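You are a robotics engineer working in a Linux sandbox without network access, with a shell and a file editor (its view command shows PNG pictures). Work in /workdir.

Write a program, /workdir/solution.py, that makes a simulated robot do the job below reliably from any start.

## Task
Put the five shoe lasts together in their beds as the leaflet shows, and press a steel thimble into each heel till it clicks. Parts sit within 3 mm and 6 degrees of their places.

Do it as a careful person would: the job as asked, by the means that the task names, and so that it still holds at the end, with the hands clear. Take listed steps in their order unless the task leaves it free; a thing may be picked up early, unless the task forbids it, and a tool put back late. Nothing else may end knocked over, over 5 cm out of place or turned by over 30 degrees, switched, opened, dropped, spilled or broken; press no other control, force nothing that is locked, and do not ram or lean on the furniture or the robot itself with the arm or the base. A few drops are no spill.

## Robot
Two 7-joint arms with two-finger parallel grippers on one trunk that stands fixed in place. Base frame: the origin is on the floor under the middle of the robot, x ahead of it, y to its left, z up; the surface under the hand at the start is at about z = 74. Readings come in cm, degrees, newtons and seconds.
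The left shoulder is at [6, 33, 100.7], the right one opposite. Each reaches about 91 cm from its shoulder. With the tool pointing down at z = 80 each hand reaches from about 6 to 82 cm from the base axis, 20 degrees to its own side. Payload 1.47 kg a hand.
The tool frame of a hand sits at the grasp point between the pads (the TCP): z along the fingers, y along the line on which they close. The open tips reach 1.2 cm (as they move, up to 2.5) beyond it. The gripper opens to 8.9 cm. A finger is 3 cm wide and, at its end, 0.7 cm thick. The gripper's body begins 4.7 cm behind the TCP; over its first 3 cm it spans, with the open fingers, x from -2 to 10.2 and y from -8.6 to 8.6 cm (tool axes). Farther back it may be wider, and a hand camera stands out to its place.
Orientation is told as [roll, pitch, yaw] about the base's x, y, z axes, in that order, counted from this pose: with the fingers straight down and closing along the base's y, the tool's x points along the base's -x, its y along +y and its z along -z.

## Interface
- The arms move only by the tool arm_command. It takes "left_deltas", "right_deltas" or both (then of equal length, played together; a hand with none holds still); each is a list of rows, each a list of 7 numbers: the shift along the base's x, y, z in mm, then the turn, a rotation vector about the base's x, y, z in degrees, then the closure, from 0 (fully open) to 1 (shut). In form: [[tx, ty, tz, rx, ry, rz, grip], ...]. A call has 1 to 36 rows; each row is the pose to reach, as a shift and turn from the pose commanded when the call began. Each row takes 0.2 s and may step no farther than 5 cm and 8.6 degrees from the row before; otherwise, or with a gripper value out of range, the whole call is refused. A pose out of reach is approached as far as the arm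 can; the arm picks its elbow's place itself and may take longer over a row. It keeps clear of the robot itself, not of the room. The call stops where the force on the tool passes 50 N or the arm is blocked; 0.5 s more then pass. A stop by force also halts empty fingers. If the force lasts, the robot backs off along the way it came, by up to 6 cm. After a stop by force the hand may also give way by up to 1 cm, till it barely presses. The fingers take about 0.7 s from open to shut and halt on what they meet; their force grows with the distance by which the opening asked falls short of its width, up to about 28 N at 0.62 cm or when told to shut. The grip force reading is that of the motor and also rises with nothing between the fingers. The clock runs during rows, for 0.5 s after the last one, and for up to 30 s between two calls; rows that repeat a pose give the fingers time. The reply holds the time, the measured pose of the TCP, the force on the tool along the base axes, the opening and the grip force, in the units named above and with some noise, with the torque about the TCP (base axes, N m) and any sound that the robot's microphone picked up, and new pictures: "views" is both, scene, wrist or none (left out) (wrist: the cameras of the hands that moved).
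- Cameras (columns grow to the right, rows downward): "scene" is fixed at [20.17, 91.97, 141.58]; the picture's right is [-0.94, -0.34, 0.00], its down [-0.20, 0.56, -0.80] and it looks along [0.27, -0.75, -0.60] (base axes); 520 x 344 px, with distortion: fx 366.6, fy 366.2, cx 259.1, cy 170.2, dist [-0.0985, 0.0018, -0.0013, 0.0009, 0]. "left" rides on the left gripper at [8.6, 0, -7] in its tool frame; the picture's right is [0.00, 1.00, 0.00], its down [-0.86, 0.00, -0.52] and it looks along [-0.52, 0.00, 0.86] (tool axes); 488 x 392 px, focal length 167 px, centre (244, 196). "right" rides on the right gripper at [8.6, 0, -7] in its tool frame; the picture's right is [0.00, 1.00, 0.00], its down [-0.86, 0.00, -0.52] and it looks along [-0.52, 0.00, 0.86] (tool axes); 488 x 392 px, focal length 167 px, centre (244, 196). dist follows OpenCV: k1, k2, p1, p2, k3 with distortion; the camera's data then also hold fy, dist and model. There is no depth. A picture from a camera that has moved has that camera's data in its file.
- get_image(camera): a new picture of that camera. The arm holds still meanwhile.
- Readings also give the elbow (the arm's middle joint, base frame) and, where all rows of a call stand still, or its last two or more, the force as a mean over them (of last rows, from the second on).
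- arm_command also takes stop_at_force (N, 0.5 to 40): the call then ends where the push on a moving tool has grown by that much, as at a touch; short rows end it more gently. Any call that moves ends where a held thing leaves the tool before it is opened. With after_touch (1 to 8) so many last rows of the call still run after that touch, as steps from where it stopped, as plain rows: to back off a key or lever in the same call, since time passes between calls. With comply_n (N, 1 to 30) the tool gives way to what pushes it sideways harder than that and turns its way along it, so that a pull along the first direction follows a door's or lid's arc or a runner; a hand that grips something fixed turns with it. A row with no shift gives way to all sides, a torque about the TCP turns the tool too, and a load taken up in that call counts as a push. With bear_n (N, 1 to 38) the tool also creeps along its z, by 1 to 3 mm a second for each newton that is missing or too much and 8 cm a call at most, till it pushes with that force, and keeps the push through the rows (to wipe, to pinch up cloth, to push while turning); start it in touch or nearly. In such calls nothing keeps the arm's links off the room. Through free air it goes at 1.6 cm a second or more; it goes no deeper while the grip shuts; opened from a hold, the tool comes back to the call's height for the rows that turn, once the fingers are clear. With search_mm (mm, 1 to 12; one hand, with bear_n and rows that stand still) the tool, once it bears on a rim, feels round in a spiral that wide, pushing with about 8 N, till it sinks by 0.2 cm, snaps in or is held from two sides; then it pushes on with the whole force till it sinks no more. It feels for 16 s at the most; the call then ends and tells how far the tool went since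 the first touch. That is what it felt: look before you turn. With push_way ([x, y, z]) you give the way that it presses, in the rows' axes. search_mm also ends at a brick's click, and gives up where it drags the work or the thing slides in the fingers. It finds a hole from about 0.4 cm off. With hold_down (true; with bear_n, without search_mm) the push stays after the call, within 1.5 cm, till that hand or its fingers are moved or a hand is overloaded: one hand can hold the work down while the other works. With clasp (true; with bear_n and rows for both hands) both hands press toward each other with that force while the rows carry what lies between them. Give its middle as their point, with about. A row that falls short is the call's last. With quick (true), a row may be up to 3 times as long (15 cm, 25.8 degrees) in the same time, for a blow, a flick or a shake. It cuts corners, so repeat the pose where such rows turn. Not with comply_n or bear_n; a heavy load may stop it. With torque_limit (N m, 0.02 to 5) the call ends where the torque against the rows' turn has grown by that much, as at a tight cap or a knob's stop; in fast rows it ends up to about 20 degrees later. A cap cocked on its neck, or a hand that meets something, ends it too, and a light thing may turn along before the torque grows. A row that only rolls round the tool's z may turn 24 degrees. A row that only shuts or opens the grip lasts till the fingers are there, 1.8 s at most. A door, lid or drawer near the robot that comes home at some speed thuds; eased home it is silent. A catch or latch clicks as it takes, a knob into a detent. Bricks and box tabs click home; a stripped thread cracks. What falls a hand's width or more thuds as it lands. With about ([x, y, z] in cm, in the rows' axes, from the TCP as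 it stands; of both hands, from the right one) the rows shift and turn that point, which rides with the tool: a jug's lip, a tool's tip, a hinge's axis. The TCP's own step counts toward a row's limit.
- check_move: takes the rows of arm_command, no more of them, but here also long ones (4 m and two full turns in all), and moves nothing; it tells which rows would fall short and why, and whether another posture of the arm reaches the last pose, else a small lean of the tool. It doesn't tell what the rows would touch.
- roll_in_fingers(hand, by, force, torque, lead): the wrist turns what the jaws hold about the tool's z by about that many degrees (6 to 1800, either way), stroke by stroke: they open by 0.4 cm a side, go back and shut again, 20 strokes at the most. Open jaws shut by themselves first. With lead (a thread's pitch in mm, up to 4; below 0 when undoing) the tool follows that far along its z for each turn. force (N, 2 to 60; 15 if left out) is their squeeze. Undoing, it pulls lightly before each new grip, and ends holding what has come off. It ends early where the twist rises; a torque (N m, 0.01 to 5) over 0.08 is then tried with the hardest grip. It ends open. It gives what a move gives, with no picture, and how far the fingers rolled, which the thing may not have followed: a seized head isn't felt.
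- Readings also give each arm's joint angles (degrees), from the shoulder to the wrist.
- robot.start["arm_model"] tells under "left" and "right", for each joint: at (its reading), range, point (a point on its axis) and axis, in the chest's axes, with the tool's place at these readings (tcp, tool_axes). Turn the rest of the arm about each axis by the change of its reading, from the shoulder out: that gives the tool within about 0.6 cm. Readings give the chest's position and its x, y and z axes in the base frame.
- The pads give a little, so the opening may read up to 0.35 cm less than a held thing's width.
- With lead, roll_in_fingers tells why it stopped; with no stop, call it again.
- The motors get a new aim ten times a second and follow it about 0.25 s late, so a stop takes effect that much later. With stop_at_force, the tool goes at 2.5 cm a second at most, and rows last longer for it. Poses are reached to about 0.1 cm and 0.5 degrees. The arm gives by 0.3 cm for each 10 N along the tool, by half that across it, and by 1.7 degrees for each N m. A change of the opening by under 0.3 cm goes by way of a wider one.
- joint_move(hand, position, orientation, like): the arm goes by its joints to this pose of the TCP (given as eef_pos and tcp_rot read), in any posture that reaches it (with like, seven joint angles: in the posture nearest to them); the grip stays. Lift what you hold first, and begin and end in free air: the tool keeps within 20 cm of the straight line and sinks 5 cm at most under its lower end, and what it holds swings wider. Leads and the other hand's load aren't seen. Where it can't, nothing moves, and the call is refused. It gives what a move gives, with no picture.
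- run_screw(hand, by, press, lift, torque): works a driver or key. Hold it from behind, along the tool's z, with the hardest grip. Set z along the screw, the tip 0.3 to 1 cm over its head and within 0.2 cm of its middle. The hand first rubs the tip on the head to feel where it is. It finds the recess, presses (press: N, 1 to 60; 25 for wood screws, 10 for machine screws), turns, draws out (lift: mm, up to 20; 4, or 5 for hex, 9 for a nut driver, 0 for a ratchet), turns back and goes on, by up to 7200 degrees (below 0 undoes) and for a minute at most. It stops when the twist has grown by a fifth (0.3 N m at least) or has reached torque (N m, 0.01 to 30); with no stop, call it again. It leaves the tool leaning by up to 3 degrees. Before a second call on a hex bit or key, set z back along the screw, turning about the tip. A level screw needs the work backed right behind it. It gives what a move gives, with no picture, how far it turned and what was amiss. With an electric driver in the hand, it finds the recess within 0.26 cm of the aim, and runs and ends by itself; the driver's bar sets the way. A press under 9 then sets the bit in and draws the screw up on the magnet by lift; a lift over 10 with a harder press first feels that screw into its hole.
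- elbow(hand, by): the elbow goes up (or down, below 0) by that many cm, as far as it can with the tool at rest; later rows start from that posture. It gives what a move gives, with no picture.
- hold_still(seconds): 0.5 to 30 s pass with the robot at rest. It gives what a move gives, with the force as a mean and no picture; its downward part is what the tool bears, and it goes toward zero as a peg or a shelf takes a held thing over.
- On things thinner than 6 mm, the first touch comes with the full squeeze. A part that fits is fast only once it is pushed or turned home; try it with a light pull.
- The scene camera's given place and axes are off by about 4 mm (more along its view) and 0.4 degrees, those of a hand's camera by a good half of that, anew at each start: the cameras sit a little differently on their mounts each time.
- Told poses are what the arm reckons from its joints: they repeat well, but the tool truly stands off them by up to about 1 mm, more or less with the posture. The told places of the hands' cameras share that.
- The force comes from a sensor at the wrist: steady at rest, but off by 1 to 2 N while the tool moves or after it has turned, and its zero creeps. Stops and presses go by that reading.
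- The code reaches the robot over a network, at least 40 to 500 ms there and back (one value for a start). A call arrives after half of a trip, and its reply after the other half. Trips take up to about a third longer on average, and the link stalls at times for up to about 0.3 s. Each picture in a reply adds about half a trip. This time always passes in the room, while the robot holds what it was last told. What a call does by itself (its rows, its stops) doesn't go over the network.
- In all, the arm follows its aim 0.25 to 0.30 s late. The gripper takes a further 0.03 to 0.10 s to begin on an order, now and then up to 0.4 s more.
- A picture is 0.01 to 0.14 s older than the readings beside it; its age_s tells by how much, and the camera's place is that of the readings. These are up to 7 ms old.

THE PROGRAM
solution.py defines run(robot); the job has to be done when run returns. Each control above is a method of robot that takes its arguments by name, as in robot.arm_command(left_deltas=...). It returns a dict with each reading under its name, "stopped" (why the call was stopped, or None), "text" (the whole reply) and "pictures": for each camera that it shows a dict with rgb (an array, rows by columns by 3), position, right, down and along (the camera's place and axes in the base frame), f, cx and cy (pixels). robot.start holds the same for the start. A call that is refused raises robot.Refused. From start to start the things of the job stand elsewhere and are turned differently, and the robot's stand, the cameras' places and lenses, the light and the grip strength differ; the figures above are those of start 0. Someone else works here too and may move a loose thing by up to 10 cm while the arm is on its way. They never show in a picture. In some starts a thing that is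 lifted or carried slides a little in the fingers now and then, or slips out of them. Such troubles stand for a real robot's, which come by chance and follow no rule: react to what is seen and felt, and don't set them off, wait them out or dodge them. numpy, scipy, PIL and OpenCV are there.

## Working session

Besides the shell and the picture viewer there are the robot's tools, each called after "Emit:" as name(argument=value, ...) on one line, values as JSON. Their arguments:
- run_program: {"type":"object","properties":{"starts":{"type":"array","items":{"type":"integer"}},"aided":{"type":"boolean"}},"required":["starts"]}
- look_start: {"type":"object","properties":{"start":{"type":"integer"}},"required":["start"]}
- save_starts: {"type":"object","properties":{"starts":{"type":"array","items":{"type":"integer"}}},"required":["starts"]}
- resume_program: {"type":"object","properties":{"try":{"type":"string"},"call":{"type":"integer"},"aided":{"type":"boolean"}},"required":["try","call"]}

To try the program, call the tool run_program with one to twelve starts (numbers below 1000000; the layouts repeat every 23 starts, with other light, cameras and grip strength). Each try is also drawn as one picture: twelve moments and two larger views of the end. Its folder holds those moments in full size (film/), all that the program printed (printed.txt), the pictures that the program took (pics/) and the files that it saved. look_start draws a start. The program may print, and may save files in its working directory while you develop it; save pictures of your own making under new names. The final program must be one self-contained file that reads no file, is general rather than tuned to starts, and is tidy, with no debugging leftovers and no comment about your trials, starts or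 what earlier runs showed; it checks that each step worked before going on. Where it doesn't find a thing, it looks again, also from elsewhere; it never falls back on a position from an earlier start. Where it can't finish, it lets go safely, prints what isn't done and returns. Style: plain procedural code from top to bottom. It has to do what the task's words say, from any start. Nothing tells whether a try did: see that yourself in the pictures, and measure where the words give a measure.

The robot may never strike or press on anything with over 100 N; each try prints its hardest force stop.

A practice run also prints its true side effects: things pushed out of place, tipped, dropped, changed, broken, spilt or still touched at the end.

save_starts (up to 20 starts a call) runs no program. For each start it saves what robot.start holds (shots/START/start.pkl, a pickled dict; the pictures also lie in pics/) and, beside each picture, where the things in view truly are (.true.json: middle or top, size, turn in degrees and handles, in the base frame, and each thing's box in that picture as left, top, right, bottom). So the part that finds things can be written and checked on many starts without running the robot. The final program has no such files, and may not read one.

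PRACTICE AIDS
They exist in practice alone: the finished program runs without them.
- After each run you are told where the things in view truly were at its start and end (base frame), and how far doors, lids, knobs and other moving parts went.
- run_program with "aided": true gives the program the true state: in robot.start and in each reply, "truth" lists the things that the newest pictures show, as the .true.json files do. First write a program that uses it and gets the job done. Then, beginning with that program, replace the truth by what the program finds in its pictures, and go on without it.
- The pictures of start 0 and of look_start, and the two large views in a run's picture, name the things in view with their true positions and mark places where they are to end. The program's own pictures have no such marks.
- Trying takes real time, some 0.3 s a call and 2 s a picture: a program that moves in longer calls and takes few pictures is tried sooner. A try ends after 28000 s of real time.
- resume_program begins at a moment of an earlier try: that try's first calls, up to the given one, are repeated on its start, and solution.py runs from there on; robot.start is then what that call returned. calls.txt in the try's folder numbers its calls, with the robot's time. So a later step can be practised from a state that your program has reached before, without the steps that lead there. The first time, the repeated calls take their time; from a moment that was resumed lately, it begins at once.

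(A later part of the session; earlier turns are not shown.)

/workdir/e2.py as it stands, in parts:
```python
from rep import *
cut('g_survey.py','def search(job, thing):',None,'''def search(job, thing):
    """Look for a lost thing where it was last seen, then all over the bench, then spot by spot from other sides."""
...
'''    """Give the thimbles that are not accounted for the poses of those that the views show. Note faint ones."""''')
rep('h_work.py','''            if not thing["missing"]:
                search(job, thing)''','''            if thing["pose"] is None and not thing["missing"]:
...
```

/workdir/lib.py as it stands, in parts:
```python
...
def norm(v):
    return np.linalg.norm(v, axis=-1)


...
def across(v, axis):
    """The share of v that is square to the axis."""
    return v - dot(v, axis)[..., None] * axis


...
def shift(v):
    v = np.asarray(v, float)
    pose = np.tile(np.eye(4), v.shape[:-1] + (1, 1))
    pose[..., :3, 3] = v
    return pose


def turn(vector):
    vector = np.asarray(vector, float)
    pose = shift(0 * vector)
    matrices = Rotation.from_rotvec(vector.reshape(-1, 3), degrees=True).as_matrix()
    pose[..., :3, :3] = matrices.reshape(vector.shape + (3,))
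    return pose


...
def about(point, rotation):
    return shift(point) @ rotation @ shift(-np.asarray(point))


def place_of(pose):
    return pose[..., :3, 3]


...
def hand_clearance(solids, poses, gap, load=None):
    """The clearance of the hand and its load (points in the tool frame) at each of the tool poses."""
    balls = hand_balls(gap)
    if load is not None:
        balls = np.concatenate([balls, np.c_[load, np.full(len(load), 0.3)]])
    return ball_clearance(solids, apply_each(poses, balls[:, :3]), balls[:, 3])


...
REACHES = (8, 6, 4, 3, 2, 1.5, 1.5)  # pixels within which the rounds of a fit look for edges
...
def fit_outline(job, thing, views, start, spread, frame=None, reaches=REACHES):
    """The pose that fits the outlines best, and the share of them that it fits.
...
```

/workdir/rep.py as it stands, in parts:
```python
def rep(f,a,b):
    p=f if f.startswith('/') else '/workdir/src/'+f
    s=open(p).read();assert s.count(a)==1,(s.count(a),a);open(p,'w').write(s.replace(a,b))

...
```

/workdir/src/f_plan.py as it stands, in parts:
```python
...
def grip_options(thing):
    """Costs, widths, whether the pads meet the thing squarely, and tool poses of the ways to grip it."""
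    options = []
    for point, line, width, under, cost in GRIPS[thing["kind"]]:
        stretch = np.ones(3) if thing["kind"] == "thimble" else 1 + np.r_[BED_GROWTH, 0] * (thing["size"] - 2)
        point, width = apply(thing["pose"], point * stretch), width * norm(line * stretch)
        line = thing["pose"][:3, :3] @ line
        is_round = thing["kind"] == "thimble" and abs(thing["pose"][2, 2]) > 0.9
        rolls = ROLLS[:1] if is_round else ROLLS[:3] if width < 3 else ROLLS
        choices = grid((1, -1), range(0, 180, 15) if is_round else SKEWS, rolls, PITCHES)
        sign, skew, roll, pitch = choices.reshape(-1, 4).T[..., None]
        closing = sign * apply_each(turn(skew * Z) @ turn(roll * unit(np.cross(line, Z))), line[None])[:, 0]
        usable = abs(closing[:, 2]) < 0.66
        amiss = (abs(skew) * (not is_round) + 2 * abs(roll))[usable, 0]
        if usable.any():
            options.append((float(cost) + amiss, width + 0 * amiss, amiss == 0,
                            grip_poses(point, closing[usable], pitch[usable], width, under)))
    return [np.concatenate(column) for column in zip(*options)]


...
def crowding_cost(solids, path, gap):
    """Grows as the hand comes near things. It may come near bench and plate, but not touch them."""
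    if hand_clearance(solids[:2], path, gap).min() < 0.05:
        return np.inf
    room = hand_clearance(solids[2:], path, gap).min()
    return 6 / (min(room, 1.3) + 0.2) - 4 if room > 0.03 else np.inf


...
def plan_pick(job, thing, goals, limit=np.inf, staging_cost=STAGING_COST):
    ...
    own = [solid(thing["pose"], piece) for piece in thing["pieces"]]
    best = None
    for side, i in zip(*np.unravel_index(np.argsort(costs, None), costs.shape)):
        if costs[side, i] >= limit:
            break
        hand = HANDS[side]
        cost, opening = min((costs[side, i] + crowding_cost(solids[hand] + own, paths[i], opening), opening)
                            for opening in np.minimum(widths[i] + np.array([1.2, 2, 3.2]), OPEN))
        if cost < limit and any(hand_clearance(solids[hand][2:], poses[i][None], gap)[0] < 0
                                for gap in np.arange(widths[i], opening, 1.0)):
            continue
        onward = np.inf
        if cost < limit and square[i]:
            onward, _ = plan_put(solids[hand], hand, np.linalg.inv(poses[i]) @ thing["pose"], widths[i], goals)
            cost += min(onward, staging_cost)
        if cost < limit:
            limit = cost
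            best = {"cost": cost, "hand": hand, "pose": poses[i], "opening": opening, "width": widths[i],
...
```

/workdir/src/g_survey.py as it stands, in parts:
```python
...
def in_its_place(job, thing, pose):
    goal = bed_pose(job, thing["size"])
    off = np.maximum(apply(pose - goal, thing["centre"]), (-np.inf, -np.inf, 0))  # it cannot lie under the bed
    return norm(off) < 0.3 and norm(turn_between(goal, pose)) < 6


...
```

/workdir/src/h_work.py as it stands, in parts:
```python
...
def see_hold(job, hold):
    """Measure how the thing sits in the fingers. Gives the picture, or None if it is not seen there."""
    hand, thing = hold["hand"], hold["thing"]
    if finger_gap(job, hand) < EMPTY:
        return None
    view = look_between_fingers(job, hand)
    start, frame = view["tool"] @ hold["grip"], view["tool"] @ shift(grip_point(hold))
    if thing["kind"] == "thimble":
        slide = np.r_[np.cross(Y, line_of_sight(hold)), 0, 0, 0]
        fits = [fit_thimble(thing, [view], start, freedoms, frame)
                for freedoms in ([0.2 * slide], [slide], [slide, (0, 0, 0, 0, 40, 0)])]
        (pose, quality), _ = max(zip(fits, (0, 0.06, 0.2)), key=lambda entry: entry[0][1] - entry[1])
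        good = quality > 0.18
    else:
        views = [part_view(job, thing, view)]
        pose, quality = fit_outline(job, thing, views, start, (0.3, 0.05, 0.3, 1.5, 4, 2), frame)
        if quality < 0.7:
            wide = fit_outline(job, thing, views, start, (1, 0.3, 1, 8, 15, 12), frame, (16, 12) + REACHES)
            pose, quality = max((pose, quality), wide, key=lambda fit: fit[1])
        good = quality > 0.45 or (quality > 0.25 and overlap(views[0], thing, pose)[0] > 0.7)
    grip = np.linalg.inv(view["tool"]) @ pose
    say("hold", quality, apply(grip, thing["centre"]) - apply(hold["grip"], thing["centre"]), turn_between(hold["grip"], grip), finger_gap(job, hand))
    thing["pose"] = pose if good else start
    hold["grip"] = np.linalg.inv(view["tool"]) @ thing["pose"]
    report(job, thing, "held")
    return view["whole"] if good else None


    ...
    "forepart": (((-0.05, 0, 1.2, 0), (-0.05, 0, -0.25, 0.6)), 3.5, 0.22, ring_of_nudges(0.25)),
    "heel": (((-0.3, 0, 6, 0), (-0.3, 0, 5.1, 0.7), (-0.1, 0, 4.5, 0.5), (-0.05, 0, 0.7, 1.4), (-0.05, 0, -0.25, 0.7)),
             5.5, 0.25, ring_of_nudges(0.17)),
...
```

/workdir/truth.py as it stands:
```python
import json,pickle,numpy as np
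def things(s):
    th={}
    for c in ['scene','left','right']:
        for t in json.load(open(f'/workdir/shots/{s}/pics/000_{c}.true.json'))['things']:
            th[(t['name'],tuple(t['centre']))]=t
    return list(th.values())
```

```bash
cd /workdir && ls runs | tail -8; ls runs/024_start21; cat t27.py; cat lg.sh; cat rep.py; cat body_drop.py; ls *.py | tr '\n' ' '
```

```text
023_start21
023_start5
024_start11
024_start14
024_start18
024_start20
024_start21
024_start3
calls.txt
film
film.png
job.pkl
pics
printed.txt
shots.pkl
solution.py
import pickle,sys,numpy as np
NOM={'forepart':[3.15,3.6,4.1,4.55,5.05],'heel':[-3.55,-3.4,-3.25,-3.15,-3.0]};C=["yellow", "green", "orange", "blue", "red"]
for d in sys.argv[1:]:
    S=pickle.load(open(f'runs/{d}/shots.pkl','rb'));p=pickle.load(open(f'runs/{d}/job.pkl','rb'))['plate'][:3,3]
    x0=round((p[0]-47.6)/5)*5+47.6;print(d,'plate est-nom %.2f'%(p[0]-x0))
    for i,c in enumerate(C):
        out=[];last={}
        for n,s in enumerate(S):
            for t in s['truth'] or []:
                for k in NOM:
                    if t['name']==f'{c} last {k}' and abs(t['centre'][2]-77.95)<.12 and abs(t['centre'][0]-x0-NOM[k][i])<1:
                        v=round(t['centre'][0]-x0-NOM[k][i],2)
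                        if last.get(k)!=v: out.append(f"{k[0]}{v:+.2f}@{n}:{s['tag']}/{(s.get('name') or '')[:1]}{(s.get('name') or ' ').split(' ')[-1][:1]}");last[k]=v
        print('  ',c,' '.join(out))
#!/bin/sh
# short log
for d in "$@"; do echo "== $d"; grep -v "shot.* \(held\|hover\|put\) \|^hold\|^plate\|^gap\|^check\|the force on the tool changed\|heard snap\|^hole\|^seat\|^press 8\|^ *$\|^lead \[0. 0. 0.\]\|^thimble -\|^thimble 0.0\|REFUSED" runs/$d/printed.txt | sed "s/{'cost': //; s/'hand': //; s/'opening': //; s/'width': //; s/'square': 'True', //; s/'direct': 'True'}//" | cut -c1-150; done
def rep(f,a,b):
    p=f if f.startswith('/') else '/workdir/src/'+f
    s=open(p).read();assert s.count(a)==1,(s.count(a),a);open(p,'w').write(s.replace(a,b))

def cut(f,a,b,new=''):
    s=open('/workdir/src/'+f).read();i=s.index(a);j=s.index(b,i) if b else len(s)
    open('/workdir/src/'+f,'w').write(s[:i]+new+s[j:])
# practice harness: lets some things fall during a carry, to practise recovery
_carry=carry;DROPPED=set();RNG=None
def carry(job,hold,pose):
    global RNG
    if RNG is None: RNG=np.random.default_rng(int(job['robot'].start['pictures']['left']['rgb'].sum())%100000)
    th=hold['thing'];hand=hold['hand']
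    if id(th) not in DROPPED:
        DROPPED.add(id(th))
        if RNG.random()<0.45:
            s=RNG.choice([0,0,.3,.6,1]);here=tool_pose(job,hand);goal=pose@np.linalg.inv(hold['grip'])
            if s==1: _carry(job,hold,pose)
            else:
                move_by(job,hand,RNG.uniform(4,6)*Z);move_by(job,hand,s*(place_of(goal)-place_of(here))*(1,1,0),RNG.normal(0,12,3))
            g=finger_gap(job,hand);set_gap(job,hand,g+1.5);move_by(job,hand,Z);set_gap(job,hand,0)
            print('HARNESS DROP',th['name'],s,place_of(tool_pose(job,hand)))
            follow_hand(job,hold);return None
    return _carry(job,hold,pose)
_new_job=new_job;JOB=[]
def new_job(robot):
    JOB.append(_new_job(Spy(robot)));JOB[0]['tag']='sweep';return JOB[0]
_run=run
def run(robot):
    try:
        _run(robot)
    finally:
        job=JOB[0];dump(job);print(' '*1500)
        print('RESULT',undone(job),[t['tries'] for t in job['things']])
ba.py ba2.py body.py body_drop.py body_main.py body_x.py devlib.py e1.py e2.py export.py export2.py lib.py mont.py off.py plate0.py rep.py shape.py shape2.py show.py solution.py solution_last_full.py swiv.py t1.py t10.py t11.py t12.py t13.py t2.py t20.py t21.py t22.py t23.py t24.py t25.py t26.py t27.py t3.py t4.py t5.py t6.py t7.py t8.py t9.py top.py truth.py 
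```

```bash
cd /workdir && rm -rf src_v4 && cp -r src src_v4 && cat > /tmp/p.py <<'EOF'
from rep import *
rep('h_work.py','''            wide = fit_outline(job, thing, views, start, (1, 0.3, 1, 8, 15, 12), frame, (16, 12) + REACHES)
            pose, quality = max((pose, quality), wide, key=lambda fit: fit[1])
''','''            slips = [np.eye(4), shift(across(-Z, frame[:3, 1]))]
            slips += [about(place_of(frame), turn(angle * frame[:3, 1])) for angle in (-15, 15)]
            wide = max((fit_outline(job, thing, views, slip @ start, (1, 0.3, 1, 8, 15, 12), frame, (16, 12) + REACHES)
                        for slip in slips[:4 if quality < 0.5 else 1]), key=lambda fit: fit[1])
            if wide[1] > quality + 0.13:
                pose, quality = wide
''')
rep('f_plan.py','''        if cost < limit and any(hand_clearance(solids[hand][2:], poses[i][None], gap)[0] < 0
''','''        if cost < limit and any(np.isinf(crowding_cost(solids[hand], poses[i][None], gap))
''')
rep('f_plan.py','2 * abs(roll))','2.4 * abs(roll))')
rep('g_survey.py','return norm(off) < 0.3 and','return norm(off) < 0.33 and')
rep('h_work.py','''(-0.1, 0, 4.5, 0.5), (-0.05, 0, 0.7, 1.4), (-0.05, 0, -0.25, 0.7)),''','''(-0.1, 0, 4.5, 0.5), (-0.08, 0, 0.7, 1.4), (-0.08, 0, -0.25, 0.7)),''')
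EOF
PYTHONPATH=. python3 /tmp/p.py && cp body_drop.py body.py && sh mk.sh && cat t6.py | head -30; python3 t27.py 024_start21 024_start3 024_start20
```

```text
from off import *
from truth import things
import sys
def true_job(s):
    job=new_job(Fake(pickle.load(open(f'shots/{s}/start.pkl','rb'))));T=things(s);N={t['name'].replace(' last',''):t for t in T}
    V=[make_view(job,h,job['robot'].start['pictures'][h]) for h in HANDS]
    p=place_of(find_plate(V));job['plate']=shift((round((p[0]-47.6)/5)*5+47.6,round((p[1]-3)/5)*5+3,BED_FLOOR))
    L=[t for t in T if t['name']=='leaflet' and t['centre'][1]<40]
    job['leaflet']=shift((*L[0]['centre'][:2],74))@turn((L[0]['yaw']+90)*Z)@shift(-9.35*X) if L else job['plate']@shift((24,0,-1.2))
    for th in job['things']:
        if th['name'] in N: th['pose']=true_pose(th,N[th['name']])
    b=N['thimble block'];job['clutter']=[solid(shift(b['centre'])@turn(b['yaw']*Z),box_corners((-12.5,-2,-.8),(12.5,2,.8)))]
    for x,hx,hy in((4.5,4.8,1.9),(-5.4,2.1,3.1),(-12.8,2.5,2.5)): job['clutter'].append(solid(job['plate']@shift((x,56,-1.2)),box_corners((-hx,-hy,0),(hx,hy,3.2))))
    for t in T:
        if 'steel' in t['name']:
            th=new_thing('thimble');th['pose']=resting_pose(job,th,RESTS['thimble'][int(t['tilt']>5)],{0:186,5:-12,16:193}.get(s,0),np.array(t['centre']));job['things'].append(th)
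    return job
if __name__=='__main__':
  for s in map(int,sys.argv[1:]) if sys.argv[1:] else range(23):
    job=true_job(s);t0=time.time();out=[]
    for n,i in enumerate([2,1,0,4,3,7,6,5,9,8]+list(range(10,len(job['things'])))):
        th=job['things'][i]
        if th['kind']=='thimble': goals=np.concatenate([hole_pose(h)@shift(-.8*Z)@turn(np.outer(range(0,360,15),Z)) for h in job['things'][5:10]])
        else: goals=bed_pose(job,th['size'])[None]
        if th['pose'] is not None:
            p=plan_pick(job,th,goals)
            if p is None: out.append('%s NONE %s'%(th['name'],place_of(th['pose'])))
            elif p['cost']>22: out.append('%s %s c%.0f t%.0f roll%.0f %s%s'%(th['name'],p['hand'][0],p['cost'],angle_between(p['pose'][:3,2],-Z),np.degrees(np.arcsin(p['pose'][2,1])),'D' if p['direct'] else 'STAGE','' if p['square'] else ' skew'))
        th['pose']=None if th['kind']=='thimble' else goals[0]
    print(s,place_of(job['plate'])[:2],round(time.time()-t0),'; '.join(out),flush=True)
024_start21 plate est-nom 0.05
   yellow f-0.05@58:held/yf f+0.05@96:put/yh h-0.05@96:put/yh
   green f+0.00@46:held/gf f+0.20@90:put/gh h+0.10@90:put/gh
   orange f+0.00@39:held/of f+0.20@84:put/oh h+0.15@84:put/oh
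   blue f-0.05@77:held/bf f+0.05@113:put/bh h-0.05@113:put/bh
   red f+0.05@70:held/rf h+0.00@102:put/rh f+0.15@148:sweep/
024_start3 plate est-nom 0.01
   yellow f-0.05@52:held/yf f+0.05@103:put/yh h-0.05@103:put/yh h+0.05@121:held/tt h-0.05@122:hover/tt
   green f-0.10@36:held/gf f+0.00@90:put/gh h-0.10@90:put/gh
   orange f+0.10@29:held/of h+0.05@84:put/oh f+0.20@134:hover/tt
   blue f-0.05@77:held/bf f+0.15@115:put/bh h+0.05@115:put/bh h-0.05@139:held/tt h+0.05@140:hover/tt
   red f+0.15@64:held/rf f+0.05@109:put/rh h+0.10@109:put/rh h+0.00@145:held/tt f+0.15@146:sweep/ h+0.10@146:sweep/
024_start20 plate est-nom 0.03
   yellow f-0.05@49:held/yf f+0.15@93:put/yh h+0.15@93:put/yh f+0.25@111:held/tt
   green f-0.10@36:held/gf f+0.20@87:put/gh h+0.10@87:put/gh h+0.20@117:held/tt h+0.10@118:hover/tt
   orange f+0.00@29:held/of f+0.10@76:put/oh h-0.05@76:put/oh h+0.05@123:held/tt
   blue f+0.15@69:held/bf f+0.05@70:put/bf f+0.15@105:put/bh h+0.15@105:put/bh h+0.05@129:held/tt f+0.25@130:hover/tt h+0.15@130:hover/tt
   red f+0.05@61:held/rf f+0.15@99:put/rh h+0.10@99:put/rh
```

```bash
cd /workdir && timeout 550 python3 t6.py 2>&1 | cut -c1-420
```

```text
0 [57.6  3. ] 16 thimble l c47 t0 roll0 STAGE
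1 [62.6 -7. ] 9 yellow forepart l c60 t30 roll0 STAGE skew; red forepart l c35 t0 roll0 STAGE; blue forepart l c36 t10 roll0 STAGE
2 [62.6 -2. ] 11 yellow heel r c41 t20 roll0 STAGE
3 [67.6  8. ] 9 red forepart l c40 t20 roll0 STAGE; yellow heel r c97 t52 roll0 STAGE skew
4 [57.6  3. ] 13 
5 [67.6  8. ] 8 red forepart l c26 t10 roll0 D; orange heel r c46 t30 roll0 STAGE; green heel r c77 t52 roll0 STAGE skew; thimble r c64 t0 roll0 STAGE skew
6 [62.6 -7. ] 12 red forepart l c35 t0 roll0 STAGE; blue forepart l c35 t0 roll0 STAGE
7 [57.6  8. ] 12 yellow heel r c38 t20 roll0 STAGE
8 [62.6  8. ] 11 yellow forepart l c35 t0 roll0 STAGE; red forepart l c23 t0 roll0 D; yellow heel r c35 t0 roll0 STAGE
9 [57.6  3. ] 16 
10 [57.6  3. ] 15 orange forepart l c22 t10 roll0 D
11 [62.6  8. ] 9 yellow forepart l c50 t20 roll0 STAGE skew; orange heel l c47 t30 roll0 STAGE; yellow heel r c36 t0 roll0 STAGE
12 [62.6  3. ] 8 red forepart l c35 t0 roll0 STAGE
13 [57.6 -2. ] 9 blue forepart l c36 t10 roll0 STAGE
14 [57.6 -7. ] 14 red forepart l c35 t0 roll0 STAGE; yellow heel r c93 t32 roll12 STAGE skew
15 [62.6  8. ] 12 blue forepart l c33 t10 roll0 D
16 [57.6  3. ] 14 thimble r c68 t0 roll0 STAGE skew
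17 [62.6 -2. ] 10 
18 [62.6 -2. ] 12 red forepart l c36 t0 roll0 STAGE; orange heel l c25 t38 roll0 D
Traceback (most recent call last):
  File "/workdir/t6.py", line 20, in <module>
    job=true_job(s);t0=time.time();out=[]
  File "/workdir/t6.py", line 12, in true_job
    b=N['thimble block'];job['clutter']=[solid(shift(b['centre'])@turn(b['yaw']*Z),box_corners((-12.5,-2,-.8),(12.5,2,.8)))]
      ~^^^^^^^^^^^^^^^^^
KeyError: 'thimble block'
```

Emit:
run_program(starts=[0,5,16,2], aided=true)

```text
start 0: the simulator could not run this start; take another

start 5: the program ran to its end; ended at 2701 s after 1473 calls; force stops 0; side effects: none; picture: runs/025_start5/film.png
truly, at the start (base frame, cm): yellow last forepart middle [76.7, 47.5, 76.7], turned -52.0 degrees; yellow last heel middle [53.6, -13.7, 76.8], turned -149.0 degrees; green last forepart middle [54.9, 27.7, 76.7], turned -132.0 degrees; green last heel middle [89.3, -17.1, 76.8], turned -115.0 degrees; orange last forepart middle [53.5, 51.5, 76.7], turned 172.0 degrees; orange last heel middle [83.5, -3.8, 76.8], turned 118.0 degrees; blue last forepart middle [77.3, 34.3, 76.7], turned -46.0 degrees; blue last heel middle [66.1, -18.0, 76.8], turned -21.0 degrees; red last forepart middle [53.1, 39.7, 76.7], turned -105.0 degrees; red last heel middle [71.2, -31.0, 76.8], turned -125.0 degrees; steel thimble middle [83.4, 15.1, 75.4], turned 56.0 degrees; steel thimble middle [63.0, 33.6, 75.4], turned 173.0 degrees; steel thimble middle [46.8, 0.5, 75.4], turned -108.0 degrees; steel thimble middle [56.6, 14.6, 74.7], turned 78.0 degrees; steel thimble middle [47.0, 20.2, 75.4], turned -3.0 degrees; thimble block middle [52.5, 8.0, 74.8], turned -90.0 degrees
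truly, at the end (base frame, cm): yellow last forepart middle [71.0, 22.8, 77.9], turned -90.0 degrees; yellow last heel middle [64.2, 22.9, 78.0], turned -90.0 degrees; green last forepart middle [71.2, 15.4, 77.9], turned -90.0 degrees; green last heel middle [94.2, -17.6, 76.8], turned -111.0 degrees; orange last forepart middle [71.7, 8.0, 77.9], turned -89.0 degrees; orange last heel middle [64.3, 8.0, 78.0], turned -90.0 degrees; blue last forepart middle [72.1, 0.7, 77.9], turned -90.0 degrees; blue last heel middle [64.4, 0.8, 78.0], turned -90.0 degrees; red last forepart middle [72.8, -6.8, 77.9], turned -89.0 degrees; red last heel middle [64.7, -6.8, 78.0], turned -89.0 degrees; steel thimble middle [63.9, 22.8, 79.7], turned -54.0 degrees; steel thimble middle [64.7, 28.0, 74.7], turned 94.0 degrees; steel thimble middle [63.6, 7.9, 79.7], turned -105.0 degrees; steel thimble middle [63.8, -7.0, 79.7], turned 16.0 degrees; steel thimble middle [63.6, 0.7, 79.7], turned 120.0 degrees
art 3 0.99 [ 0.08  0.   -0.09] [0.1  0.33 0.43]
seat blue forepart 3 0.97 [ 0.02  0.06 -0.01] [-0.22  1.09  0.29]
seat red forepart 3 0.99 [ 0.11 -0.   -0.  ] [-1.14 -0.28  0.98]
seat orange heel 3 0.94 [-0.11 -0.05 -0.03] [-0.38  0.41  0.49]
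seat blue heel 3 0.96 [-0.11  0.06 -0.01] [-0.73 -0.16 -0.64]
seat red heel 3 0.88 [ 0.09 -0.14  0.05] [-0.47  1.46  0.73]
seat yellow forepart 3 0.98 [ 0.2   0.03 -0.  ] [-0.5   0.02  0.19]
seat green forepart 3 0.86 [-0.02  0.03 -0.06] [ 0.07  0.01 -0.13]
seat orange forepart 3 0.95 [ 0.08  0.   -0.1 ] [0.   0.09 0.43]
seat yellow heel 3 0.93 [ 0.18 -0.02  0.02] [-0.82 -0.09 -0.35]
seat orange heel 3 0.91 [-0.07 -0.06  0.01] [ 0.14  0.21 -0.24]
Not done: the green heel is not in its bed; no thimble has clicked into the green heel
{'joint_move': (243, 717), 'arm_command': (715, 1566), 'get_image': (515, 572)}
                                                                                                                                                                                                                                                                                                                                                                                                                                                                                                                                                                                                                                                                                                                                                                                                                                                                                                                                                                                                                                                                                                                                                                                                                                                                                                                                                                                                                                                                                                                                                            
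RESULT ['the green heel is not in its bed', 'no thimble has clicked into the green heel'] [9, 4, 3, 2, 3, 4, 14, 2, 3, 1, 3, 1, 14, 1, 3]

start 16: the program ran to its end; ended at 9701 s after 6500 calls; force stops 0; side effects: none; picture: runs/025_start16/film.png
truly, at the start (base frame, cm): yellow last forepart middle [76.7, 40.1, 76.7], turned 119.0 degrees; yellow last heel middle [42.7, -18.9, 76.8], turned -177.0 degrees; green last forepart middle [42.0, 24.2, 76.7], turned -162.0 degrees; green last heel middle [70.3, -35.5, 76.8], turned -70.0 degrees; orange last forepart middle [55.3, 47.8, 76.7], turned 59.0 degrees; orange last heel middle [50.0, -32.3, 76.8], turned 175.0 degrees; blue last forepart middle [69.7, 27.8, 76.7], turned -81.0 degrees; blue last heel middle [73.5, -8.6, 76.8], turned -12.0 degrees; red last forepart middle [48.5, 36.3, 76.7], turned -93.0 degrees; red last heel middle [41.7, -37.2, 76.8], turned 51.0 degrees; steel thimble middle [38.1, 11.8, 75.4], turned -88.0 degrees; steel thimble middle [46.2, 13.6, 74.7], turned 85.0 degrees; steel thimble middle [36.1, 0.6, 75.4], turned -146.0 degrees; steel thimble middle [64.2, -24.7, 75.4], turned -102.0 degrees; steel thimble middle [36.7, 8.4, 75.4], turned -85.0 degrees; thimble block middle [42.5, 3.0, 74.8], turned -90.0 degrees
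truly, at the end (base frame, cm): yellow last forepart middle [61.0, 17.8, 77.9], turned -89.0 degrees; yellow last heel middle [54.2, 17.9, 78.0], turned -89.0 degrees; green last forepart middle [61.3, 10.4, 77.9], turned -91.0 degrees; green last heel middle [54.2, 10.6, 78.0], turned -92.0 degrees; orange last forepart middle [61.9, 3.0, 77.9], turned -89.0 degrees; orange last heel middle [54.5, 3.0, 78.0], turned -89.0 degrees; blue last forepart middle [62.3, -4.4, 77.9], turned -91.0 degrees; blue last heel middle [54.6, -4.2, 78.0], turned -91.0 degrees; red last forepart middle [62.8, -11.8, 77.9], turned -90.0 degrees; red last heel middle [38.5, -51.8, 65.6], turned 85.0 degrees; steel thimble middle [53.9, 17.8, 79.7], turned -32.0 degrees; steel thimble middle [44.9, 0.2, 74.7], turned 169.0 degrees; steel thimble middle [53.8, 2.9, 79.7], turned 80.0 degrees; steel thimble middle [53.7, 10.5, 79.7], turned 153.0 degrees
truly, parts that move: pink box inner wall turns from 90 (shut) to 0 (open) degrees: 0 at the start, 0 to 0 on the way, 0 at the end; pink box left front ear turns from 90 (shut) to 0 (open) degrees: 0 at the start, 0 to 0 on the way, 0 at the end; pink box left side turns from 90 (shut) to 0 (open) degrees: 0 at the start, 0 to 0 on the way, 0 at the end; pink box wall top turns from 90 (shut) to 0 (open) degrees: -0 at the start, -0 to -0 on the way, -0 at the end; pink box right front ear turns from 90 (shut) to 0 (open) degrees: 0 at the start, 0 to 0 on the way, 0 at the end; pink box front wall turns from 90 (shut) to 0 (open) degrees: -0 at the start, -0 to -0 on the way, -0 at the end; pink box right side turns from 90 (shut) to 0 (open) degrees: 0 at the start, 0 to 0 on the way, 0 at the end
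3 0.85 [ 0.14  0.02 -0.08] [-0.31 -0.   -0.8 ]
seat orange forepart 3 0.98 [ 0.25  0.02 -0.05] [0.22 0.13 0.59]
seat yellow heel 3 0.92 [ 0.17  0.02 -0.02] [-0.63  0.21  0.54]
seat green heel 3 0.96 [0.03 0.12 0.  ] [-0.25  0.19 -1.94]
seat orange heel 3 0.87 [ 0.16 -0.09  0.02] [0.18 0.29 0.34]
   shot 2616 found red heel lost
press 8 [-0.01 -0.04  0.31] [-2.6, 1.6, 8.6]
press 14 [-0.01 -0.04  0.3 ] [-4.7, 2.6, 13.5]
press 22 [-0.   -0.06  0.28] [-8.7, 5.2, 22.0]
press 32 [ 0.07 -0.13  0.27] [-13.0, 8.1, 31.8]
Not done: the red heel is not in its bed; no thimble has clicked into the orange heel; no thimble has clicked into the blue heel; no thimble has clicked into the red heel
{'joint_move': (1049, 3458), 'arm_command': (2836, 4737), 'get_image': (2615, 2434)}
                                                                                                                                                                                                                                                                                                                                                                                                                                                                                                                                                                                                                                                                                                                                                                                                                                                                                                                                                                                                                                                                                                                                                                                                                                                                                                                                                                                                                                                                                                                                                            
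RESULT ['the red heel is not in its bed', 'no thimble has clicked into the orange heel', 'no thimble has clicked into the blue heel', 'no thimble has clicked into the red heel'] [1, 1, 1, 2, 2, 1, 1, 4, 1, 2, 14, 14, 1, 2, 7]

start 2: the simulator could not run this start; take another
```

```bash
cd /workdir; ls runs | tail -5; ./lg.sh 025_start5 | wc -l; ./lg.sh 025_start5 | grep -v "^thimble\|^ends" | cut -c1-130 | head -170
```

```text
024_start3
025_start0
025_start16
025_start2
025_start5
193
== 025_start5
plan orange forepart 0.54, 'left', 8.5, 5.3,  [ 0. -0. -1.] [-0.14 -0.99  0.  ]
HARNESS DROP orange forepart 0.3 [58.8  39.12 84.89]
LOST orange forepart [58.8  39.12 84.89]
   [75] shot 29 found orange forepart est-true [0.08 0.95 1.27] yaw -74.2/-65 tilt 95.3/21 [60.1, 38.2, 77.4]
plan orange forepart 46.83, 'left', 8.5, 5.3,  [-0.38  0.49 -0.78] [ 0.92  0.26 -0.29]
NO HOVER True
   [86] shot 33 found orange forepart est-true [-0.02  0.13 -0.01] yaw -65.5/-65 tilt 21.6/21 [60.1, 38.2, 77.4]
plan orange forepart 3.49, 'left', 8.5, 5.3,  [-0.33 -0.15 -0.93] [ 0.42 -0.91  0.  ]
plan green forepart 4.22, 'left', 8.36, 5.16,  [ 0.  0. -1.] [ 0.74 -0.67  0.  ]
HARNESS DROP green forepart 0.3 [59.19 24.39 85.24]
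LOST green forepart [59.19 24.39 85.24]
   [129] shot 46 found green forepart est-true [-0.04 -0.    0.13] yaw 6.4/-174 tilt 165.1/165 [57.4, 24.8, 75.7]
plan green forepart 4.23, 'left', 8.36, 5.16,  [-0.  0. -1.] [0.99 0.11 0.  ]
staging 42.97 (array([56.94, 51.75, 79.72]), array([ 0.15, -0.53, -0.84]))
   [153] shot 53 found green forepart est-true [-0.02  0.06  0.14] yaw 145.9/-34 tilt 153.0/153 [54.2, 51.4, 74.7]
plan green forepart 83.93, 'left', 7.58, 4.38,  [-0.59  0.4  -0.71] [ 0.58 -0.4  -0.71]
staging 45.52 (array([65.11, 39.54, 79.69]), array([0.01, 0.67, 0.74]))
   [180] shot 60 found green forepart est-true [-0.08  0.07 -0.01] yaw 101.0/101 tilt 0.0/0 [65.8, 44.5, 76.7]
plan green forepart 4.22, 'left', 8.36, 5.16,  [ 0.  0. -1.] [-0.19  0.98  0.  ]
plan yellow forepart 4.26, 'left', 8.22, 5.02,  [ 0.14  0.11 -0.98] [0.78 0.6  0.17]
HARNESS DROP yellow forepart 0.6 [72.09 32.49 85.39]
LOST yellow forepart [72.09 32.49 85.39]
MOVED blue forepart
   [221] shot 73 found yellow forepart est-true [-0.13 -0.02 -0.1 ] yaw 51.7/-109 tilt 122.0/122 [64.9, 37.1, 75.4]
   [221] shot 73 found blue forepart est-true [ 0.01  0.04 -0.  ] yaw 34.0/34 tilt 0.0/0 [72.7, 42.6, 76.7]
plan yellow forepart 56.58, 'left', 5.6, 2.4,  [-0.17  0.6  -0.78] [-0.76 -0.58 -0.28]
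staging 85.14 (array([46.72, 29.78, 77.23]), array([ 0.51, -0.78, -0.37]))
MOVED thimble
   [244] shot 80 found yellow forepart est-true [-0.06  0.07  0.13] yaw 25.8/-143 tilt 113.7/114 [51.8, 28.6, 75.6]
plan yellow forepart 59.17, 'left', 5.6, 2.4, 'direct': 'False'} [-0.21  0.35 -0.91] [-0.86 -0.5   0.  ]
staging 62.86 (array([62.38, 50.84, 77.51]), array([-0.5 ,  0.77, -0.39]))
  [262] stop: [[56.4, 47.05, 88.18]] (left hand): the held thing left the tool; the commanded pose is now the measured 
LOST yellow forepart [56.36 47.08 88.19]
MOVED thimble
   [269] shot 89 found yellow forepart est-true [-0.1  -0.05  0.21] yaw 161.5/-7 tilt 112.8/114 [52.9, 35.5, 75.6]
ROOM red forepart
plan red forepart 20.89, 'left', 6.74, 4.74, 'direct': 'False'} [ 0.17 -0.05 -0.98] [ 0.95 -0.26  0.17]
plan yellow forepart 67.28, 'left', 3.6, 2.4, 'direct': 'False'} [-0.1  -0.38 -0.92] [ 0.97 -0.24  0.  ]
staging 62.38 (array([62.11, 49.13, 77.46]), array([-0.05,  0.92, -0.38]))
   [295] shot 97 found yellow forepart est-true [-0.04 -0.09  0.17] yaw -175.2/16 tilt 113.4/114 [58.2, 51.4, 75.6]
plan yellow forepart 59.05, 'left', 5.6, 2.4, 'direct': 'False'} [ 0.07 -0.4  -0.92] [ 0.99  0.16 -0.  ]
staging 62.9 (array([60.26, 35.12, 77.51]), array([ 0.51, -0.77, -0.39]))
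   [319] shot 104 found yellow forepart est-true [-0.07  0.11  0.1 ] yaw 35.3/-129 tilt 117.1/117 [65.0, 35.1, 75.5]
plan yellow forepart 61.95, 'left', 5.6, 2.4,  [-0.28  0.37 -0.88] [0.79 0.61 0.  ]
staging 71.12 (array([59.9 , 52.52, 75.42]), array([-0.88, -0.48,  0.  ]))
   [347] shot 111 found yellow forepart est-true [0.01 0.08 0.13] yaw -83.4/118 tilt 127.7/128 [58.1, 45.3, 75.2]
plan yellow forepart 66.08, 'left', 3.6, 2.4,  [ 0.59 -0.36 -0.72] [ 0.25  0.93 -0.26]
staging 30.85 (array([60.3 , 36.08, 76.35]), array([ 0.22, -0.47,  0.85]))
   [373] shot 118 found yellow forepart est-true [-0.05  0.07 -0.  ] yaw 19.4/19 tilt 0.0/0 [62.7, 35.5, 76.7]
plan yellow forepart 3.03, 'left', 8.22, 5.02,  [ 0. -0. -1.] [ 0.94  0.33 -0.  ]
plan red forepart 25.65, 'left', 7.94, 4.74,  [ 0.17 -0.05 -0.98] [ 0.94 -0.3   0.17]
staging 7.43 (array([56.02, 42.03, 74.  ]), array([0., 0., 1.]))
  [404] stop: [[56.25, 40.67, 85.47]] (left hand): the held thing left the tool; the commanded pose is now the measured 
LOST red forepart [56.19 40.67 85.45]
   [411] shot 131 found red forepart est-true [-0.    0.03  0.  ] yaw -37.4/-37 tilt 0.0/0 [54.8, 37.6, 76.7]
plan red forepart 6.86, 'left', 8.78, 5.58,  [ 0.27 -0.21 -0.94] [-0.75  0.57 -0.34]
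  [422] stop: [[53.99, 38.36, 86.76]] (left hand): the held thing left the tool; the commanded pose is now the measured 
LOST red forepart [53.98 38.41 86.75]
   [429] shot 137 found red forepart est-true [-0.04  0.08  0.  ] yaw -46.2/-46 tilt 0.0/0 [55.4, 35.9, 76.7]
plan red forepart 6.86, 'left', 8.78, 5.58,  [ 0.24 -0.25 -0.94] [ 0.65 -0.68  0.34]
plan blue forepart 7.75, 'left', 8.64, 5.44,  [ 0.14  0.1  -0.98] [0.82 0.55 0.17]
HARNESS DROP blue forepart 0.0 [71.62 42.13 86.33]
LOST blue forepart [71.62 42.13 86.33]
   [471] shot 150 found blue forepart est-true [0.05 0.01 0.01] yaw 50.9/51 tilt 0.0/0 [67.3, 43.2, 76.7]
plan blue forepart 7.75, 'left', 8.64, 5.44,  [ 0.11  0.13 -0.98] [0.62 0.76 0.17]
plan orange heel 45.82, 'right', 7.55, 4.35, 'direct': 'False'} [ 0.44  0.23 -0.87] [0.77 0.4  0.5 ]
staging 7.46 (array([ 56.11, -24.43,  74.  ]), array([0., 0., 1.]))
   [512] shot 162 staged orange heel est-true [-0.05 -0.06  0.01] yaw 87.0/87 tilt 0.0/0 [56.1, -27.5, 76.8]
plan orange heel 2.03, 'right', 7.55, 4.35,  [ 0.01  0.17 -0.98] [0.05 0.98 0.17]
plan green heel 71.24, 'right', 7.43, 4.23, 'square': 'False', 'direct': 'False'} [ 0.69 -0.16 -0.71] [-0.69  0.16 -0.71]
staging 22.26 (array([ 53.07, -20.48,  74.  ]), array([0., 0., 1.]))
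HARNESS DROP green heel 0.0 [ 89.21 -17.29  86.97]
LOST green heel [ 89.21 -17.29  86.97]
   [560] shot 175 found green heel est-true [0.09 0.13 0.01] yaw -21.4/-21 tilt 0.0/0 [94.2, -17.6, 76.8]
NO PLAN green heel
   [567] shot 178 found green heel est-true [0.09 0.12 0.01] yaw -21.4/-21 tilt 0.0/0 [94.2, -17.6, 76.8]
NO PLAN green heel
   [574] shot 181 found green heel est-true [0.08 0.13 0.01] yaw -21.4/-21 tilt 0.0/0 [94.2, -17.6, 76.8]
NO PLAN green heel
   [581] shot 184 found green heel est-true [0.1  0.11 0.  ] yaw -21.4/-21 tilt 0.0/0 [94.2, -17.6, 76.8]
NO PLAN green heel
   [588] shot 187 found green heel est-true [0.08 0.14 0.  ] yaw -21.4/-21 tilt 0.0/0 [94.2, -17.6, 76.8]
NO PLAN green heel
   [595] shot 190 found green heel est-true [0.09 0.13 0.  ] yaw -21.6/-21 tilt 0.0/0 [94.2, -17.6, 76.8]
NO PLAN green heel
   [602] shot 193 found green heel est-true [0.08 0.13 0.02] yaw -21.5/-21 tilt 0.0/0 [94.2, -17.6, 76.8]
NO PLAN green heel
   [609] shot 196 found green heel est-true [0.09 0.13 0.03] yaw -21.5/-21 tilt 0.0/0 [94.2, -17.6, 76.8]
NO PLAN green heel
   [616] shot 199 found green heel est-true [0.09 0.14 0.03] yaw -21.4/-21 tilt 0.0/0 [94.2, -17.6, 76.8]
NO PLAN green heel
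   [623] shot 202 found green heel est-true [0.08 0.11 0.01] yaw -21.4/-21 tilt 0.0/0 [94.2, -17.6, 76.8]
NO PLAN green heel
   [630] shot 205 found green heel est-true [0.08 0.13 0.01] yaw -21.5/-21 tilt 0.0/0 [94.2, -17.6, 76.8]
NO PLAN green heel
   [637] shot 208 found green heel est-true [0.08 0.14 0.01] yaw -21.5/-21 tilt 0.0/0 [94.2, -17.6, 76.8]
NO PLAN green heel
   [644] shot 211 found green heel est-true [0.1  0.11 0.01] yaw -21.5/-21 tilt 0.0/0 [94.2, -17.6, 76.8]
NO PLAN green heel
   [651] shot 214 found green heel est-true [0.08 0.13 0.02] yaw -21.6/-21 tilt 0.0/0 [94.2, -17.6, 76.8]
plan yellow heel 1.45, 'left', 7.32, 4.12,  [ 0.  0. -1.] [ 0.5  -0.87  0.  ]
PICK FAILED None 4.16
   [670] shot 219 found yellow heel est-true [-0.03 -0.01  0.03] yaw -61.7/-62 tilt 0.0/0 [53.7, -13.5, 76.8]
plan yellow heel 26.45, 'left', 7.32, 4.12,  [-0. -0. -1.] [ 0.47 -0.88 -0.  ]
HARNESS DROP yellow heel 0.0 [ 53.61 -13.83  86.15]
LOST yellow heel [ 53.61 -13.83  86.15]
   [691] shot 225 found yellow heel est-true [-0.06  0.05  0.06] yaw -29.9/137 tilt 100.4/100 [49.8, -16.8, 75.9]
plan yellow heel 46.26, 'right', 8.9, 5.91,  [ 0.34  0.52 -0.79] [-0.37 -0.7  -0.62]
staging 32.91 (array([ 47.61, -13.88,  74.  ]), array([0., 0., 1.]))
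   [711] shot 230 staged yellow heel est-true [-0.06  0.08  0.02] yaw -149.8/-149 tilt 0.0/0 [50.3, -12.5, 76.8]
plan yellow heel 1.45, 'left', 7.32, 4.12,  [ 0. -0. -1.] [-0.86 -0.5   0.  ]
lead [0.17 0.   0.  ] [ 0.17 -0.02  0.01] 0.06 [-0.8, 0.2, 3.1]
plan red heel 0.0, 'right', 7.78, 4.58,  [ 0.  0. -1.] [ 0.82 -0.57  0.  ]
plan blue heel 4.08, 'right', 7.67, 4.47,  [ 0. -0. -1.] [0.36 0.93 0.  ]
HARNESS DROP blue heel 1.0 [64.92  0.65 86.11]
LOST blue heel [64.92  0.65 86.11]
   [784] shot 252 found blue heel est-true [-0.04  0.04  0.07] yaw -80.2/22 tilt 92.3/93 [63.3, -0.2, 77.5]
plan blue heel 93.5, 'right', 8.9, 6.72, 'square': 'False', 'direct': 'False'} [ 0.47 -0.24 -0.85] [-0.82 -0.48 -0.31]
staging 31.72 (array([ 65.37, -28.59,  74.49]), array([-0.04, -0.18,  0.98]))
   [811] shot 259 found blue heel est-true [-0.01  0.06 -0.  ] yaw 2.7/3 tilt 0.0/0 [61.8, -28.7, 76.8]
plan blue heel 4.12, 'right', 7.67, 4.47,  [ 0.17  0.01 -0.98] [0.98 0.05 0.17]
plan thimble 0.0, 'left', 4.8, 1.6,  [ 0.  0. -1.] [ 0.87 -0.5   0.  ]
HARNESS DROP thimble 0.6 [57.1  21.84 87.44]
LOST thimble [57.1  21.84 87.44]
plan thimble 9.92, 'left', 4.8, 1.6,  [ 0.33 -0.09 -0.94] [ 0.91 -0.24  0.34]
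plan thimble 0.0, 'left', 4.8, 1.6,  [ 0.  0. -1.] [ 0.97 -0.26  0.  ]
NO PLAN thimble
NO PLAN thimble
NO PLAN thimble
NO PLAN thimble
NO PLAN thimble
NO PLAN thimble
NO PLAN thimble
NO PLAN thimble
NO PLAN thimble
NO PLAN thimble
NO PLAN thimble
NO PLAN thimble
NO PLAN thimble
NO PLAN thimble
plan thimble 46.29, 'left', 4.8, 1.6,  [-0.34  0.04 -0.94] [ 0.93 -0.1  -0.34]
staging 29.91 (array([62.07, 36.99, 74.  ]), array([0., 0., 1.]))
   [1340] shot 474 staged thimble est-true [ 0.02 -0.02  0.  ] yaw -90.0/105 tilt 0.0/0 [62.1, 36.7, 75.4]
plan thimble 0.0, 'left', 4.8, 1.6,  [ 0.  0. -1.] [0. 1. 0.]
plan thimble 67.71, 'right', 2.6, 1.4, 'square': 'False', 'direct': 'False'} [ 0.17 -0.   -0.98] [ 0.98 -0.02  0.17]
staging 28.23 (array([ 50.09, -24.5 ,  75.1 ]), array([-0.02,  1.  ,  0.09]))
HARNESS DROP thimble 1.0 [ 50.09 -23.35  85.43]
LOST thimble [ 50.09 -23.35  85.43]
plan thimble 45.43, 'right', 4.8, 1.6,  [-0.01  0.34 -0.94] [ 0.02 -0.94 -0.34]
staging 32.74 (array([ 62.07, -24.51,  74.  ]), array([0., 0., 1.]))
   [1405] shot 492 staged thimble est-true [ 0.01 -0.08  0.  ] yaw -60.0/-47 tilt 0.0/0 [62.1, -24.5, 75.4]
plan thimble 0.0, 'right', 4.8, 1.6,  [ 0.  0. -1.] [-0.5   0.87  0.  ]
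Not done: the green heel is not in its bed; no thimble has clicked into the green heel
{'joint_move': (243, 717), 'arm_command': (715, 1566), 'get_image': (515, 572)}
RESULT ['the green heel is not in its bed', 'no thimble has clicked into the green heel'] [9, 4, 3, 2, 3, 4, 14, 2, 3, 1, 3, 1, 14
```

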